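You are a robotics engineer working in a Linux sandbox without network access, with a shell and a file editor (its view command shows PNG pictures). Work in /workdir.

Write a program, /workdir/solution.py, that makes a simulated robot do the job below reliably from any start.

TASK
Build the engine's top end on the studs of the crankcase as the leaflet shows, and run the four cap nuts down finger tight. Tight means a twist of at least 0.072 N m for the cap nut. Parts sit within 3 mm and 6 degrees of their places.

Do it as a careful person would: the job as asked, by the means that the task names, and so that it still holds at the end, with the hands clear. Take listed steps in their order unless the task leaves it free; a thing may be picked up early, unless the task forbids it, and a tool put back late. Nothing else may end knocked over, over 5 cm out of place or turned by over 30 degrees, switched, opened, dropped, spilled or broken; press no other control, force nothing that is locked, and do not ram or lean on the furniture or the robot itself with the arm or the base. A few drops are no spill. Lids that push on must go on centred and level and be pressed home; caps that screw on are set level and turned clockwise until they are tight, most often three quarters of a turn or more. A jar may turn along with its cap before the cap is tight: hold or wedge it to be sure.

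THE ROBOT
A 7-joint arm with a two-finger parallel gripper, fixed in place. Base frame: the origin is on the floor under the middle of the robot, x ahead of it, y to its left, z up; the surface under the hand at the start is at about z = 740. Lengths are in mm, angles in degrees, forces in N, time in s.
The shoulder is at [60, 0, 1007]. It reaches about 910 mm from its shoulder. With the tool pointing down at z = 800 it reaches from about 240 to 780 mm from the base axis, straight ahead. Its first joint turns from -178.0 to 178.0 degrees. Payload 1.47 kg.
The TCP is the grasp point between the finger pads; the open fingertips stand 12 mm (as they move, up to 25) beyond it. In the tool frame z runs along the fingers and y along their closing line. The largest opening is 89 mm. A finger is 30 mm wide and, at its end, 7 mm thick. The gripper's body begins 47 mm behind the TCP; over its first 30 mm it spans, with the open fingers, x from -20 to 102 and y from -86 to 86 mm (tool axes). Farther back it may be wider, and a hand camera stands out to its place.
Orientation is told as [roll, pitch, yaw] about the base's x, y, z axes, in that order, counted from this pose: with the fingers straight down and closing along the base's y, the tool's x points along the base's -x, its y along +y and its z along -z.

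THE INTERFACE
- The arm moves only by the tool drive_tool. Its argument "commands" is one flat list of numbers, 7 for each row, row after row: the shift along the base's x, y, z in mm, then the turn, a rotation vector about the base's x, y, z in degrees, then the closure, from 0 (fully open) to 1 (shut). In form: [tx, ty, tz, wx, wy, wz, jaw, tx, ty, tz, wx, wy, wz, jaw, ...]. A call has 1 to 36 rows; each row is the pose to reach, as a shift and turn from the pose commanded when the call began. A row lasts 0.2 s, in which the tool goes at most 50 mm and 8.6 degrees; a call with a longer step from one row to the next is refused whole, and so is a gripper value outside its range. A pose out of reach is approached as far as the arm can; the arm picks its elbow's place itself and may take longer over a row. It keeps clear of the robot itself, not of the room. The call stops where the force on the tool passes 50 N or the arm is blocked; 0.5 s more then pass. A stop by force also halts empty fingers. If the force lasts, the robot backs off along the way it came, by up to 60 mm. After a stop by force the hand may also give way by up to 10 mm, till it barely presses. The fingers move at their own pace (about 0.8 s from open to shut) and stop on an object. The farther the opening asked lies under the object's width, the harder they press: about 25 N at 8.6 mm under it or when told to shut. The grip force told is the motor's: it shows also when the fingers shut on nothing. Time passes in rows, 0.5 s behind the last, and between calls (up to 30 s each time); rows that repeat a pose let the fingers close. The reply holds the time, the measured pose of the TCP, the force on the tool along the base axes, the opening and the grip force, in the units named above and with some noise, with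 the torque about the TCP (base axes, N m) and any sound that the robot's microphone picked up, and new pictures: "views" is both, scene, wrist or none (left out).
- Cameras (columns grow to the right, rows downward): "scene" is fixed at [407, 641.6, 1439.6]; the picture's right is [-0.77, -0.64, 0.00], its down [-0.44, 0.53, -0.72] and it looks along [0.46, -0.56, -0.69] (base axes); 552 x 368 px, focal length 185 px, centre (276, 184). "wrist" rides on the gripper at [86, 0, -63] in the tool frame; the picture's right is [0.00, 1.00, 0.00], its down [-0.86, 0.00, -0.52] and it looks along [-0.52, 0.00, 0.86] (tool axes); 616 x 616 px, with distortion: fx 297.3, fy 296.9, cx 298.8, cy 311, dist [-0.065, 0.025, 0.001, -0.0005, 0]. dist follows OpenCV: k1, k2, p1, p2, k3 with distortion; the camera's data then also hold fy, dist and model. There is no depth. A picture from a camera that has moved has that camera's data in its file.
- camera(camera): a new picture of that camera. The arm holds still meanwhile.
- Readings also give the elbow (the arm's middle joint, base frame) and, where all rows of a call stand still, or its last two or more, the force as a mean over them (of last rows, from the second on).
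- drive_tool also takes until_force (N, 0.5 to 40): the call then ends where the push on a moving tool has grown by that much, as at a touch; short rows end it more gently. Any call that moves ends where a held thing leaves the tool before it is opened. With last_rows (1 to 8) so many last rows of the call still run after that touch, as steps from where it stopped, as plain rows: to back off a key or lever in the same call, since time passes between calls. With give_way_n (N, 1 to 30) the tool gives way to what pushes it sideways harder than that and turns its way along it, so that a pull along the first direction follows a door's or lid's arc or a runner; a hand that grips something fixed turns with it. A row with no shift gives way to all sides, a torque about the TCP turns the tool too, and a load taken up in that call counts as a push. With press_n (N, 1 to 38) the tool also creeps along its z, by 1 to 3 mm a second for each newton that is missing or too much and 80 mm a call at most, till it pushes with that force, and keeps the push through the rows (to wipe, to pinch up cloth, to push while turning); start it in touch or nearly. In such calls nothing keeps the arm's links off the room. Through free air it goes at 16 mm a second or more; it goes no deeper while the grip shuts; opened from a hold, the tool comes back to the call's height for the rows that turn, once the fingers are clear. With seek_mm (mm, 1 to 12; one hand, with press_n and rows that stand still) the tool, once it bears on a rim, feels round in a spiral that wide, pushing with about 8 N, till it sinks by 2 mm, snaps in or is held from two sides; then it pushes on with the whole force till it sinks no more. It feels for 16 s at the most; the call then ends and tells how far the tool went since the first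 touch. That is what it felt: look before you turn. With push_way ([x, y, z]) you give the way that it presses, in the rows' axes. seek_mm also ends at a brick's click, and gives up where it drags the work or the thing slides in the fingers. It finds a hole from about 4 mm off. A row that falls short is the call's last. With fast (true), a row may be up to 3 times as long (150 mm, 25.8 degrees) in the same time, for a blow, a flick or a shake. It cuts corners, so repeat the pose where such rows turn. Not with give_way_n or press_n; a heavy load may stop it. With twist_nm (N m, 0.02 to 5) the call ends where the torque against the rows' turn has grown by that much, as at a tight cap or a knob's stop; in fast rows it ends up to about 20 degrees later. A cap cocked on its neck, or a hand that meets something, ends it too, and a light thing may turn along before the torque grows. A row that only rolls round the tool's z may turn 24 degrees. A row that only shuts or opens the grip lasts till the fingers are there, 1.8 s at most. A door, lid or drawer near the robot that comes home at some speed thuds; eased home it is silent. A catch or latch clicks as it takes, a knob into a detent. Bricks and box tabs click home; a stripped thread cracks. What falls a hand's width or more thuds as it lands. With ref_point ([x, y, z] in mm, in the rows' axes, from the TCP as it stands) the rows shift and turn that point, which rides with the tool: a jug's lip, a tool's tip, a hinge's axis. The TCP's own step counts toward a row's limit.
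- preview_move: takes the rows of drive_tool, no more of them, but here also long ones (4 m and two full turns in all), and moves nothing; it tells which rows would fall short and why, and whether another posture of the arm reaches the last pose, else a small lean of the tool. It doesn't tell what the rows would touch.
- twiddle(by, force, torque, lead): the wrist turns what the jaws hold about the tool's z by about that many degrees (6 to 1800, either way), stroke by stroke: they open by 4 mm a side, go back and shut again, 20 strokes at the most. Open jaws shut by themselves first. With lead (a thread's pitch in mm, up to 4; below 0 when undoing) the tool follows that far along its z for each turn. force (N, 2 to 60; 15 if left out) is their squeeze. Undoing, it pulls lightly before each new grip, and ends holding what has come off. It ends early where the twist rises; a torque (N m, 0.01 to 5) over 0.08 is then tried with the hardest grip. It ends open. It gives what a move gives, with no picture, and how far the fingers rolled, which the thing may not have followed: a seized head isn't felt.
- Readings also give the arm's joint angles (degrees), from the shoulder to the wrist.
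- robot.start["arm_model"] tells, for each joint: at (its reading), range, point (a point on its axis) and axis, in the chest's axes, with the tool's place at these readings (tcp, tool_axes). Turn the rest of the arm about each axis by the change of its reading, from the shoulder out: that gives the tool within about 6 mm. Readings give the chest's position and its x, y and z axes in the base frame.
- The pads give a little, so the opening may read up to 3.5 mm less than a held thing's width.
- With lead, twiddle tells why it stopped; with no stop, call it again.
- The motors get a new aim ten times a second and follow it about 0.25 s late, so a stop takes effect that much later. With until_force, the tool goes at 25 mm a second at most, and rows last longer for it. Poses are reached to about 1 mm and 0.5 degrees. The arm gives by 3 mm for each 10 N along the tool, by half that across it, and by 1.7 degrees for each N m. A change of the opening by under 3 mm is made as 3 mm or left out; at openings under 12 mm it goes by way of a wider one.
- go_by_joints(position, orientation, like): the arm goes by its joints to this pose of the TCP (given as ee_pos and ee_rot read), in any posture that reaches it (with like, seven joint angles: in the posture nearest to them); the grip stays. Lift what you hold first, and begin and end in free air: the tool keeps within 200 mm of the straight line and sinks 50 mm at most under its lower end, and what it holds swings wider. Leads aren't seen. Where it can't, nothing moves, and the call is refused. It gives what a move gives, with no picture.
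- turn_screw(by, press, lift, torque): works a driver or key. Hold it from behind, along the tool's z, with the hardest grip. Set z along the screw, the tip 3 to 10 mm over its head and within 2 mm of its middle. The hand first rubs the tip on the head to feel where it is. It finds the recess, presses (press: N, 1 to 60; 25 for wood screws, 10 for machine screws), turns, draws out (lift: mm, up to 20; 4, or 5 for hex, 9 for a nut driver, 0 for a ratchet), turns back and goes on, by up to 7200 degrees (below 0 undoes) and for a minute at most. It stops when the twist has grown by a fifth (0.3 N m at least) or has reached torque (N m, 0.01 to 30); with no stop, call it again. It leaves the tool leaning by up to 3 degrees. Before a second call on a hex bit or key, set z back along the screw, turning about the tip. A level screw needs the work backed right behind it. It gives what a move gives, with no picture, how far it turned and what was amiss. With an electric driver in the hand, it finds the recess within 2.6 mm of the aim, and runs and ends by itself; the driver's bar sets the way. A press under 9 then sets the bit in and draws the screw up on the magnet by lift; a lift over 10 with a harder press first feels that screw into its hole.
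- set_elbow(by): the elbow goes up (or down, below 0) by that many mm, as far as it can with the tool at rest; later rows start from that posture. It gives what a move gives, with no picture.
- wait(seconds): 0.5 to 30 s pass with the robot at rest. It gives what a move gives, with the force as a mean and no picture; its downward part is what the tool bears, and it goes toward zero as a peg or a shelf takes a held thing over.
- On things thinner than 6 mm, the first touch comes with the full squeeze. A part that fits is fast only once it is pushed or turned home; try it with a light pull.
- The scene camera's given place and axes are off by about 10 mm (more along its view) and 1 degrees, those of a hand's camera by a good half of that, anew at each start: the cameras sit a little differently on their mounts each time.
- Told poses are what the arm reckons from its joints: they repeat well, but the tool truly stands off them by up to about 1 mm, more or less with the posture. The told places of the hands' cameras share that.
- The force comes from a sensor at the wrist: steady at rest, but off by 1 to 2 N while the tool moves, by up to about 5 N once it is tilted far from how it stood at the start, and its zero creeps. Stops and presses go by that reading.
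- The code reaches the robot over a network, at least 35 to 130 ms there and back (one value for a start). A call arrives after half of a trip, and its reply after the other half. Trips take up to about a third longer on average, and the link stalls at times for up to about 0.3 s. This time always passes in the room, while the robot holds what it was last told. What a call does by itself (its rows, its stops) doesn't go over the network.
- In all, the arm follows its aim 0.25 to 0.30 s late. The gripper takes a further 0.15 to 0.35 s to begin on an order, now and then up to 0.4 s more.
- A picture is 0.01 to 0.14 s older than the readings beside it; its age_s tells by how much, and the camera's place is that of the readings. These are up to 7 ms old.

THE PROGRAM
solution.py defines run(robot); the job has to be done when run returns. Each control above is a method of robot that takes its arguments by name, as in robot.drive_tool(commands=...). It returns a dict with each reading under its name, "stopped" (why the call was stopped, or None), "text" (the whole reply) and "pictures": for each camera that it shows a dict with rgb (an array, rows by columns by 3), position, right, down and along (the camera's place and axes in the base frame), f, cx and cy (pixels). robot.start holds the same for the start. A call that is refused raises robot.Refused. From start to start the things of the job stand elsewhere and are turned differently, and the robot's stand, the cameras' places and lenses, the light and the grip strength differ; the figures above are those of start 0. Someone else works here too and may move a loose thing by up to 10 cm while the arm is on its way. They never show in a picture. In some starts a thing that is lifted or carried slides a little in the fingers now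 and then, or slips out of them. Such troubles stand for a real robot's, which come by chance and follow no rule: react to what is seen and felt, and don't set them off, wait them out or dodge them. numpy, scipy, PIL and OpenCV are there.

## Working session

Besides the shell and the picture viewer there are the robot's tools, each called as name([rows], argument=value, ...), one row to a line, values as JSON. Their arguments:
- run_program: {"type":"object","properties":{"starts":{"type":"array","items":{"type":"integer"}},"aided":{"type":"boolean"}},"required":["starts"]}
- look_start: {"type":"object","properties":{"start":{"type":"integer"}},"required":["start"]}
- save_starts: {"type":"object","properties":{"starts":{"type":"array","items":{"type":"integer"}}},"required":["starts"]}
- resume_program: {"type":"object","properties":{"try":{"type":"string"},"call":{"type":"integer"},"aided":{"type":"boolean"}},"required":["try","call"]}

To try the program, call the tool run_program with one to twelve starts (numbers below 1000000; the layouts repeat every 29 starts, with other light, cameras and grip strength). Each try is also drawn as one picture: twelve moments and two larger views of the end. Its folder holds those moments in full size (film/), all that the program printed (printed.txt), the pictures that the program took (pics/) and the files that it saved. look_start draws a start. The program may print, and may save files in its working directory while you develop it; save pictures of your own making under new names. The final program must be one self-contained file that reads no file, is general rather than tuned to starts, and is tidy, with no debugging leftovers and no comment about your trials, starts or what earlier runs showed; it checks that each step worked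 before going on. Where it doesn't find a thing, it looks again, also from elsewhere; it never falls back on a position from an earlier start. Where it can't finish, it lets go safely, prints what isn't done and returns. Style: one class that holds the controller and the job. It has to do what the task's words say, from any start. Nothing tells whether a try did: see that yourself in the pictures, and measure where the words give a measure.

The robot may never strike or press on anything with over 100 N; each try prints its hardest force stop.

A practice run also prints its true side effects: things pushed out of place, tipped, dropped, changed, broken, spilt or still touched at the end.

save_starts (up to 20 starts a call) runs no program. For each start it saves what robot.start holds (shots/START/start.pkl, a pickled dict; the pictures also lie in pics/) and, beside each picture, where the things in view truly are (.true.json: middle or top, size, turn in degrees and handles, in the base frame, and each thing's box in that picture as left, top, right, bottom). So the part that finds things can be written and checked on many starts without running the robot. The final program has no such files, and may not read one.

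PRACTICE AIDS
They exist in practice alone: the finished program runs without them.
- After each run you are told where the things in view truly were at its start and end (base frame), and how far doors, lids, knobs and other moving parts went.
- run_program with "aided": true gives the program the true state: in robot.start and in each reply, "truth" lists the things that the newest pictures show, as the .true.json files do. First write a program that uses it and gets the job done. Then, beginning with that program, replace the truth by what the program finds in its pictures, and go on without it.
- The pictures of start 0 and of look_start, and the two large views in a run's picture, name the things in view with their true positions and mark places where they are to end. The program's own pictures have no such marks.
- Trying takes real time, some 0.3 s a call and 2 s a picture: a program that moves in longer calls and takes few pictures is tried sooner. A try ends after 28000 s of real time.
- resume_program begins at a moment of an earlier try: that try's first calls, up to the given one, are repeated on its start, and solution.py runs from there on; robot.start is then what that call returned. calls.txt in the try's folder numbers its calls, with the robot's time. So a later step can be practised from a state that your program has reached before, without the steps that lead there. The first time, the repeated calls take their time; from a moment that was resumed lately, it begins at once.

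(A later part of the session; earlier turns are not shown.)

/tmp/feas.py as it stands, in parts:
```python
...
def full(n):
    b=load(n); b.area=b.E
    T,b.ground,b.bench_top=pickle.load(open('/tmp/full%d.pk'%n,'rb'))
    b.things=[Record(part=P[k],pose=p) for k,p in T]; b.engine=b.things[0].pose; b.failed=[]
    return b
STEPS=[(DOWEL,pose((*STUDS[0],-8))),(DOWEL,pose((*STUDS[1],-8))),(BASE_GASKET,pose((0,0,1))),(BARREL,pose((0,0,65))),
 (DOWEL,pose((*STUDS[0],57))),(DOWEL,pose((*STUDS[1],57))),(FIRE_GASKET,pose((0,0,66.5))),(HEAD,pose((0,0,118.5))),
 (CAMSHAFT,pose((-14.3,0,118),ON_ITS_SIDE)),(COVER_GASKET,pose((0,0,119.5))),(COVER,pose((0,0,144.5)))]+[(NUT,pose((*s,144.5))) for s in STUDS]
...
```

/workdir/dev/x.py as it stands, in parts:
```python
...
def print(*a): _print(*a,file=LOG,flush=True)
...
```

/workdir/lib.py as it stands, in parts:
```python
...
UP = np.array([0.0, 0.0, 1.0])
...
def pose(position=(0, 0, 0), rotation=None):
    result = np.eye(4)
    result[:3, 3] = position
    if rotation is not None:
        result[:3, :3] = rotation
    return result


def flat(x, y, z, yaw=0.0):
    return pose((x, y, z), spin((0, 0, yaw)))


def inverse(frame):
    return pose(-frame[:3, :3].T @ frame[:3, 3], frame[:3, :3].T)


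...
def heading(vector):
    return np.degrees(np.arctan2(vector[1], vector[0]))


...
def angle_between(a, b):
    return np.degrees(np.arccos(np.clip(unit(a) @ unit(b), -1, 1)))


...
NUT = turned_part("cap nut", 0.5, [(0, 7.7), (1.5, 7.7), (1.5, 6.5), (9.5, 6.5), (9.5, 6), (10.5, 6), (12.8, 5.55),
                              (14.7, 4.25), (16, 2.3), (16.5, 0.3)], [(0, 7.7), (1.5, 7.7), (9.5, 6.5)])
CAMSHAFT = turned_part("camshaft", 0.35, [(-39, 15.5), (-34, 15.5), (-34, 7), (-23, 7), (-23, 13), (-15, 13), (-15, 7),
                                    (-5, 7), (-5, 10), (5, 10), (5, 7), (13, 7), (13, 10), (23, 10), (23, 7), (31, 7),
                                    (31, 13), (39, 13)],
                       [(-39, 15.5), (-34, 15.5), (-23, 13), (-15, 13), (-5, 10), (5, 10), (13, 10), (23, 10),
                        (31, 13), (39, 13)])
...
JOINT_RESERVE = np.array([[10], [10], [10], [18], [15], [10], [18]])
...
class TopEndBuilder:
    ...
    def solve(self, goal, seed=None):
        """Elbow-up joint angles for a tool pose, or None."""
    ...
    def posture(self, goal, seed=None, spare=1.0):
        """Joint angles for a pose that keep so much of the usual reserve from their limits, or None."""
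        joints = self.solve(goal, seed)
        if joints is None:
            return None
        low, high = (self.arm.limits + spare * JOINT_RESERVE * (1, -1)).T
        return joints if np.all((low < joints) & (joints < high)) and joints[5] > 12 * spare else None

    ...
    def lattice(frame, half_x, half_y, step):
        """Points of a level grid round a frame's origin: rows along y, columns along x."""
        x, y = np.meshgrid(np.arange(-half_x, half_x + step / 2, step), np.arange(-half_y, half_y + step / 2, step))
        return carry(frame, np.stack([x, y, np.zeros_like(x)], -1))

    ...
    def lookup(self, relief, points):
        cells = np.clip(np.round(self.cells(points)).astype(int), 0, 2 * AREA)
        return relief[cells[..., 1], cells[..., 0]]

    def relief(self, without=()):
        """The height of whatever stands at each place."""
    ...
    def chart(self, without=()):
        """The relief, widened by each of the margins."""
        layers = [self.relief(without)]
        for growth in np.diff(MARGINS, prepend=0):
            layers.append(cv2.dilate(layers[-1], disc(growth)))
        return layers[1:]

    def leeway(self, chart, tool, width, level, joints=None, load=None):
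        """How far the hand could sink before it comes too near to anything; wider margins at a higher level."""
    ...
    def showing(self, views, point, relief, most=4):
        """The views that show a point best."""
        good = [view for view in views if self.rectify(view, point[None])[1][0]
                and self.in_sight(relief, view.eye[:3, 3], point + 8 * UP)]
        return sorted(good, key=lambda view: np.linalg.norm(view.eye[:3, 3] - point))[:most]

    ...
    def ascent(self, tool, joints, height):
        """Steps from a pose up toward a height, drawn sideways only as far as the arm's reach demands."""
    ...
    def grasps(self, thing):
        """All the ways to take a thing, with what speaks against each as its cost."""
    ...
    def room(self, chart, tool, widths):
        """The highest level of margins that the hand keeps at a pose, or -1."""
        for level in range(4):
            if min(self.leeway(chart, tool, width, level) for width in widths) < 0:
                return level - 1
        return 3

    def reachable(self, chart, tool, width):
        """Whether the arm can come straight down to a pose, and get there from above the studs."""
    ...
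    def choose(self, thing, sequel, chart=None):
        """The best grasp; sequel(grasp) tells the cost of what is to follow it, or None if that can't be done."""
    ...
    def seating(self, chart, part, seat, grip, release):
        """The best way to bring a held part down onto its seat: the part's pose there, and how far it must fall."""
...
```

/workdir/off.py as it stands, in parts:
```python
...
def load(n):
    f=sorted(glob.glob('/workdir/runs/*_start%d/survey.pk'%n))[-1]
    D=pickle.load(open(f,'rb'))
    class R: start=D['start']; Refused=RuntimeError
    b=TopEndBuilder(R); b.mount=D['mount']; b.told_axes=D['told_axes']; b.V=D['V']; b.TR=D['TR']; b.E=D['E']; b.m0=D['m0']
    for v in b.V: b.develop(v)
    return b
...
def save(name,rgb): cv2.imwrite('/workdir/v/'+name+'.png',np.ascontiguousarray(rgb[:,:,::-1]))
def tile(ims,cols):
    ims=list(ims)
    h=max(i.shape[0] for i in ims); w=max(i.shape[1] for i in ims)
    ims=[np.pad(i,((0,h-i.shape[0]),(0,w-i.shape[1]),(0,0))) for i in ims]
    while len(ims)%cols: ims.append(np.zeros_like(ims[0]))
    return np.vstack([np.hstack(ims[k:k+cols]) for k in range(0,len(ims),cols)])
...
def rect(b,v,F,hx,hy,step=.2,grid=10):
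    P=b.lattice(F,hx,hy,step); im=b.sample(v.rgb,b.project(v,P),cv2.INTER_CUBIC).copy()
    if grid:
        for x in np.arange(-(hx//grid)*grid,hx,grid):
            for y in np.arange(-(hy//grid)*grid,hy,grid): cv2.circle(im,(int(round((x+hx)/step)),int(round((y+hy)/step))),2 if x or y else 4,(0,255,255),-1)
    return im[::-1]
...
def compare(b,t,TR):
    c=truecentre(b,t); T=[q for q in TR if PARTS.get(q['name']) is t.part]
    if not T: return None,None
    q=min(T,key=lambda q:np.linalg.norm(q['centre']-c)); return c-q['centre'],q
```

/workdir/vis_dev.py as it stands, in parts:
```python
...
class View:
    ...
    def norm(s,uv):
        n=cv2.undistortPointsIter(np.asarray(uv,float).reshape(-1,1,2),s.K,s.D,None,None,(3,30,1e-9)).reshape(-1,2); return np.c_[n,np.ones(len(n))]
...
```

```bash
cd /workdir; cat > /tmp/why.py <<'EOF'
import sys; sys.path.insert(0,'/workdir'); sys.path.insert(0,'/tmp')
from feas import *
from collections import Counter
def why(n,name,verbose=False,idx=None):
    b=full(n); done=[]
    for part,seat in STEPS:
        seat=b.engine@seat
        C=[t for t in b.things if t.part is part and t not in done]
        if part.name==name: break
        C[0].pose=seat; done.append(C[0])
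    for t in C:
        ch=b.chart([t]); R=Counter()
        for g in b.grasps(t):
            g.grip=inverse(g.tool)@t.pose; q=b.solve(g.tool); lean=-np.degrees(np.arcsin(g.tool[2,0]))
            if b.room(ch,g.tool,(g.opening,g.hold))<0: r='room'
            elif q is None: r='far'
            elif b.posture(g.tool) is None:
                lo,hi=(b.arm.limits+JOINT_RESERVE*(1,-1)).T; r='J'+''.join(str(k+1) for k in range(7) if not lo[k]<q[k]<hi[k])
            elif not b.reachable(ch,g.tool,g.opening):
                w=b.ascent(g.tool,q,1050); r='reach arm%.0f top%.0f %s'%(min(0,b.leeway(ch,g.tool,g.opening,0,q)),w[-1].tool[2,3],len(w)>1 and w[1].drawn)
            elif part is not NUT and not b.seating(ch,part,seat,g.grip,g.hold+8): r='seat'
            else: r='ok'
            R[r]+=1
            if verbose: print('   %.0f'%lean,r,q)
        print(n,name,'r%.0f tilt%.0f'%(np.linalg.norm((t.pose[:3,3]-b.shoulder)[:2]),angle_between(t.pose[:3,2],UP)),dict(R))
if __name__=='__main__':
    print(full(0).arm.limits.tolist())
    why(5,'barrel',1); why(6,'base gasket'); why(5,'cover gasket',1); why(14,'cover gasket'); why(19,'cover gasket'); why(1,'cover',1)
    for n in (4,8,10,14,18): why(n,'camshaft')
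EOF
python3 /tmp/why.py
```

```text
[[-175.0, 175.0], [-116.0, 118.0], [-175.0, 175.0], [-3.0, 181.0], [-175.0, 175.0], [-95.0, 178.0], [-175.0, 175.0]]
   0 J4 [ 23.  -19.6   0.  163.2  -0.5  37.    9.7]
   0 J4 [ 10.  -20.5   0.  163.8  -0.7  37.1  -3.2]
   -0 J47 [  22.9  -19.7    0.   163.3   -0.7   36.9 -170.2]
   -0 J47 [  9.9 -20.5   0.  163.9  -0.9  37.  176.8]
5 barrel r287 tilt1 {'J4': 2, 'J47': 2}
6 base gasket r279 tilt0 {'room': 5, 'seat': 1, 'J4': 5, 'J7': 5}
   -0 far None
   20 reach arm-48 top1050 False [ 48.2  73.9   0.   37.6  15.4  53.6 134.1]
   35 room [ 47.4  62.    0.1  64.   42.   32.7 109.3]
   39 room [ 47.3  60.9   0.2  66.8  51.4  30.5 100.4]
   -20 far None
   -35 far None
   -45 far None
   -55 far None
   0 far None
   20 far None
   35 far None
   39 far None
   -20 reach arm-48 top1050 False [ 48.2  73.8   0.   37.8  15.4  53.6 -45.9]
   -35 reach arm-89 top1050 False [ 47.4  61.9   0.1  64.1  41.9  32.8 -70.7]
   -45 reach arm-108 top1050 False [ 46.9  59.9   0.2  69.8  66.1  29.5 -93.4]
   -55 room [  45.3   59.3    0.2   72.8   88.4   32.6 -114.8]
5 cover gasket r798 tilt0 {'far': 9, 'reach arm-48 top1050 False': 2, 'room': 3, 'reach arm-89 top1050 False': 1, 'reach arm-108 top1050 False': 1}
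14 cover gasket r812 tilt0 {'far': 11, 'reach arm-91 top1050 False': 2, 'room': 2, 'reach arm-103 top1050 False': 1}
19 cover gasket r781 tilt1 {'far': 9, 'reach arm-28 top1050 False': 2, 'room': 3, 'reach arm-69 top1050 False': 1, 'reach arm-107 top1050 False': 1}
   0 reach arm-17 top1050 False [ -9.2  42.7  -0.   88.4  -0.3  49.  -58. ]
   -0 reach arm-17 top1050 False [ -9.2  42.7  -0.   88.4  -0.3  49.  122. ]
1 cover r624 tilt0 {'reach arm-17 top1050 False': 2}
4 camshaft r455 tilt92 {'room': 50}
8 camshaft r289 tilt83 {'room': 50}
10 camshaft r286 tilt93 {'room': 50}
14 camshaft r404 tilt92 {'room': 50}
18 camshaft r595 tilt93 {'room': 50}
```

```bash
cd /workdir; cat > /tmp/why2.py <<'EOF'
import sys; sys.path.insert(0,'/workdir'); sys.path.insert(0,'/tmp')
from feas import *
ims=[]
for n in (4,8,10,14,18):
    b=full(n); t=[t for t in b.things if t.part is CAMSHAFT][0]; ch=b.chart([t]); R=[]
    for g in b.grasps(t):
        R.append((min(b.leeway(ch,g.tool,w,0) for w in (g.opening,g.hold)),g.cost))
    print(n,t.pose[:3,3],compare(b,t,b.TR)[0],sorted(R)[-4:])
    F=flat(*t.pose[:3,3],heading(t.pose[:3,2])); G=b.lattice(F,75,60,.4)
    v=b.showing(b.V[4:],t.pose[:3,3],b.relief([t]))[0]
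    ims+=[rect(b,v,F,75,60,.4,0),cv2.applyColorMap(np.clip((b.lookup(b.relief([t]),G)-740)*8,0,255).astype(np.uint8),cv2.COLORMAP_TURBO)[::-1,:,::-1]]
save('m',tile(ims,4))
EOF
python3 /tmp/why2.py
```

```text
4 [441.9 247.7 752.6] [ 0.9 -0.3 -2.4] [(np.float64(-4.763819699755004), 4.357142857142858), (np.float64(-4.763819699755004), 4.857142857142858), (np.float64(-4.389408839528414), 1.9285714285714286), (np.float64(-2.5440553544458453), 3.357142857142857)]
8 [333.5  92.3 758.4] [ 0.5 -0.7 -2.6] [(np.float64(-0.5916562299858015), 1.4285714285714286), (np.float64(-0.5916562299858015), 1.9285714285714286), (np.float64(-0.23460849807395334), 4.357142857142858), (np.float64(-0.23460849807395334), 4.857142857142858)]
10 [157.9 269.  753.9] [-0.1  0.  -1.1] [(np.float64(-3.603969751737054), 4.357142857142858), (np.float64(-3.603969751737054), 4.857142857142858), (np.float64(-2.6114227061343627), 2.857142857142857), (np.float64(-2.6114227061343627), 3.357142857142857)]
14 [309.5 317.5 763.3] [ 2.5 -0.5 -3.7] [(np.float64(-1.1580280514372134), 1.4285714285714286), (np.float64(-1.1580280514372134), 1.9285714285714286), (np.float64(-0.010990710270903037), 1.5), (np.float64(-0.010990710270903037), 2.0)]
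18 [654.2 -37.  753.6] [ 0.2 -0.  -1.4] [(np.float64(-5.740411082415676), 4.357142857142858), (np.float64(-5.740411082415676), 4.857142857142858), (np.float64(-4.551121554976476), 1.4285714285714286), (np.float64(-4.022052632411146), 2.857142857142857)]
```

View /workdir/v/m.png

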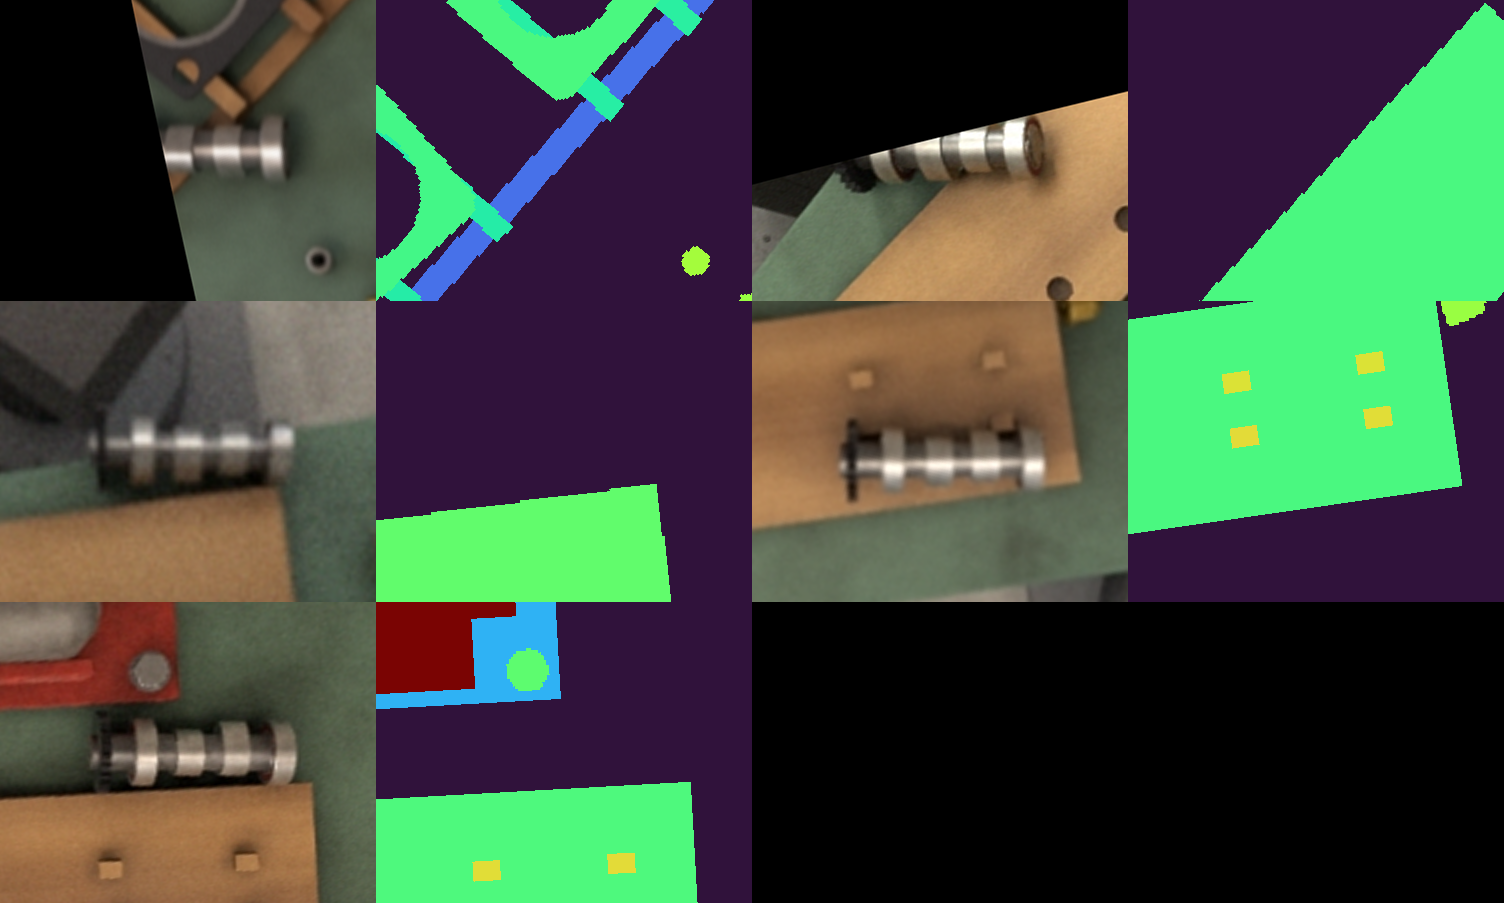

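```bash
cd /workdir
grep -h "^engine\|^cal" runs/*/log.txt | head -40; df -h /workdir | tail -1; du -sh runs; ls runs/027_start0 runs/027_start0/pics | head -30; python3 - <<'EOF'
import json,glob
for f in glob.glob('/workdir/shots/0/**/*.true.json',recursive=True)[:1]:
    for t in json.load(open(f)):
        if t['name'] in('new camshaft','cap nut','finned cam cover'): print(t)
EOF
```

```text
engine 398.66666 [ 529.73832022 -152.99314767  740.        ] -93
cal 2856 [-0.34418116 -2.89489264 -1.53407634] [-0.09383828  0.03949062 -0.61762742]
engine 293.5 [265.53553391 480.46446609 740.        ] -45
cal 3376 [ 3.88973603  2.24985161 -3.42236258] [ 0.1193975  -0.51188378 -0.13712618]
engine 320.83334 [530. 143. 740.] -90
cal 3230 [-6.43027411 -4.22848299 -7.75237191] [ 0.28412937 -0.13467369 -0.93992997]
engine 327.66666 [526.  51. 740.] -90
cal 4776 [ 4.60436331 -3.58950299 -6.15646776] [ 0.36102676 -0.42256617 -0.51860092]
engine 417.5 [474. 399. 740.] -90
cal 3361 [ 3.38935646 -1.36013861 -0.70003939] [ 0.10152532 -0.13046124  0.30763049]
engine 370.5 [ 482. -349.  740.] -90
cal 3675 [0.06011681 0.17477404 5.36319944] [-0.36866862  0.20186928 -0.2604451 ]
engine 411.16666 [481.73832022  95.00685233 740.        ] -93
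cal 3302 [-4.04375653 -2.28253975  5.31875662] [-0.04724074 -0.6743667  -0.03896248]
engine 361.66666 [530.  51. 740.] -90
cal 3359 [ 2.0818315  -0.17365551  4.90990838] [ 0.056486    0.15704474 -0.50668784]
engine 345.66666 [413.34565303 344.28427587 740.        ] -48
cal 3098 [-6.03824618 -3.71272346 -5.71674719] [ 0.24548348 -0.49336349 -0.29199519]
engine 365.66666 [617.34565303  60.28427587 740.        ] -48
cal 3403 [-6.37104585  3.41009248 -9.01142807] [ 0.49626101 -0.08881272 -0.19346037]
engine 333.0 [478. 407. 740.] -90
cal 2768 [1.93194236 4.47041219 9.13946476] [-0.13687393 -0.85574711  0.172082  ]
engine 404.83334 [530.26167978  43.00685233 740.        ] -87
cal 4032 [ -1.50742378   0.3871269  -12.96711844] [-0.72474039  0.27761528  0.04460025]
engine 416.16666 [621.71572413 200.65434697 740.        ] -42
cal 3356 [ 2.96053909 -1.06501812  0.23224094] [-0.01942302 -0.04141596 -0.1245837 ]
engine 379.0 [269.71572413 552.65434697 740.        ] -42
cal 3545 [-0.68913766 -1.03230069  3.8475614 ] [-0.13270479 -0.04355156  0.19271596]
/dev/vda        252G  2.8G   79G   4% /
1.4G	runs
runs/027_start0:
calls.txt
film
film.png
log.txt
pics
printed.txt
solution.py
t0.pk
t0.png
t1.pk
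t1.png
t2.pk
t2.png
t3.pk
t3.png
t4.pk
t4.png

runs/027_start0/pics:
534_wrist.json
534_wrist.png
536_scene.json
536_scene.png
536_wrist.json
536_wrist.png
537_wrist.json
537_wrist.png
539_scene.json
539_scene.pngTraceback (most recent call last):
  File "<stdin>", line 4, in <module>
TypeError: string indices must be integers, not 'str'
```

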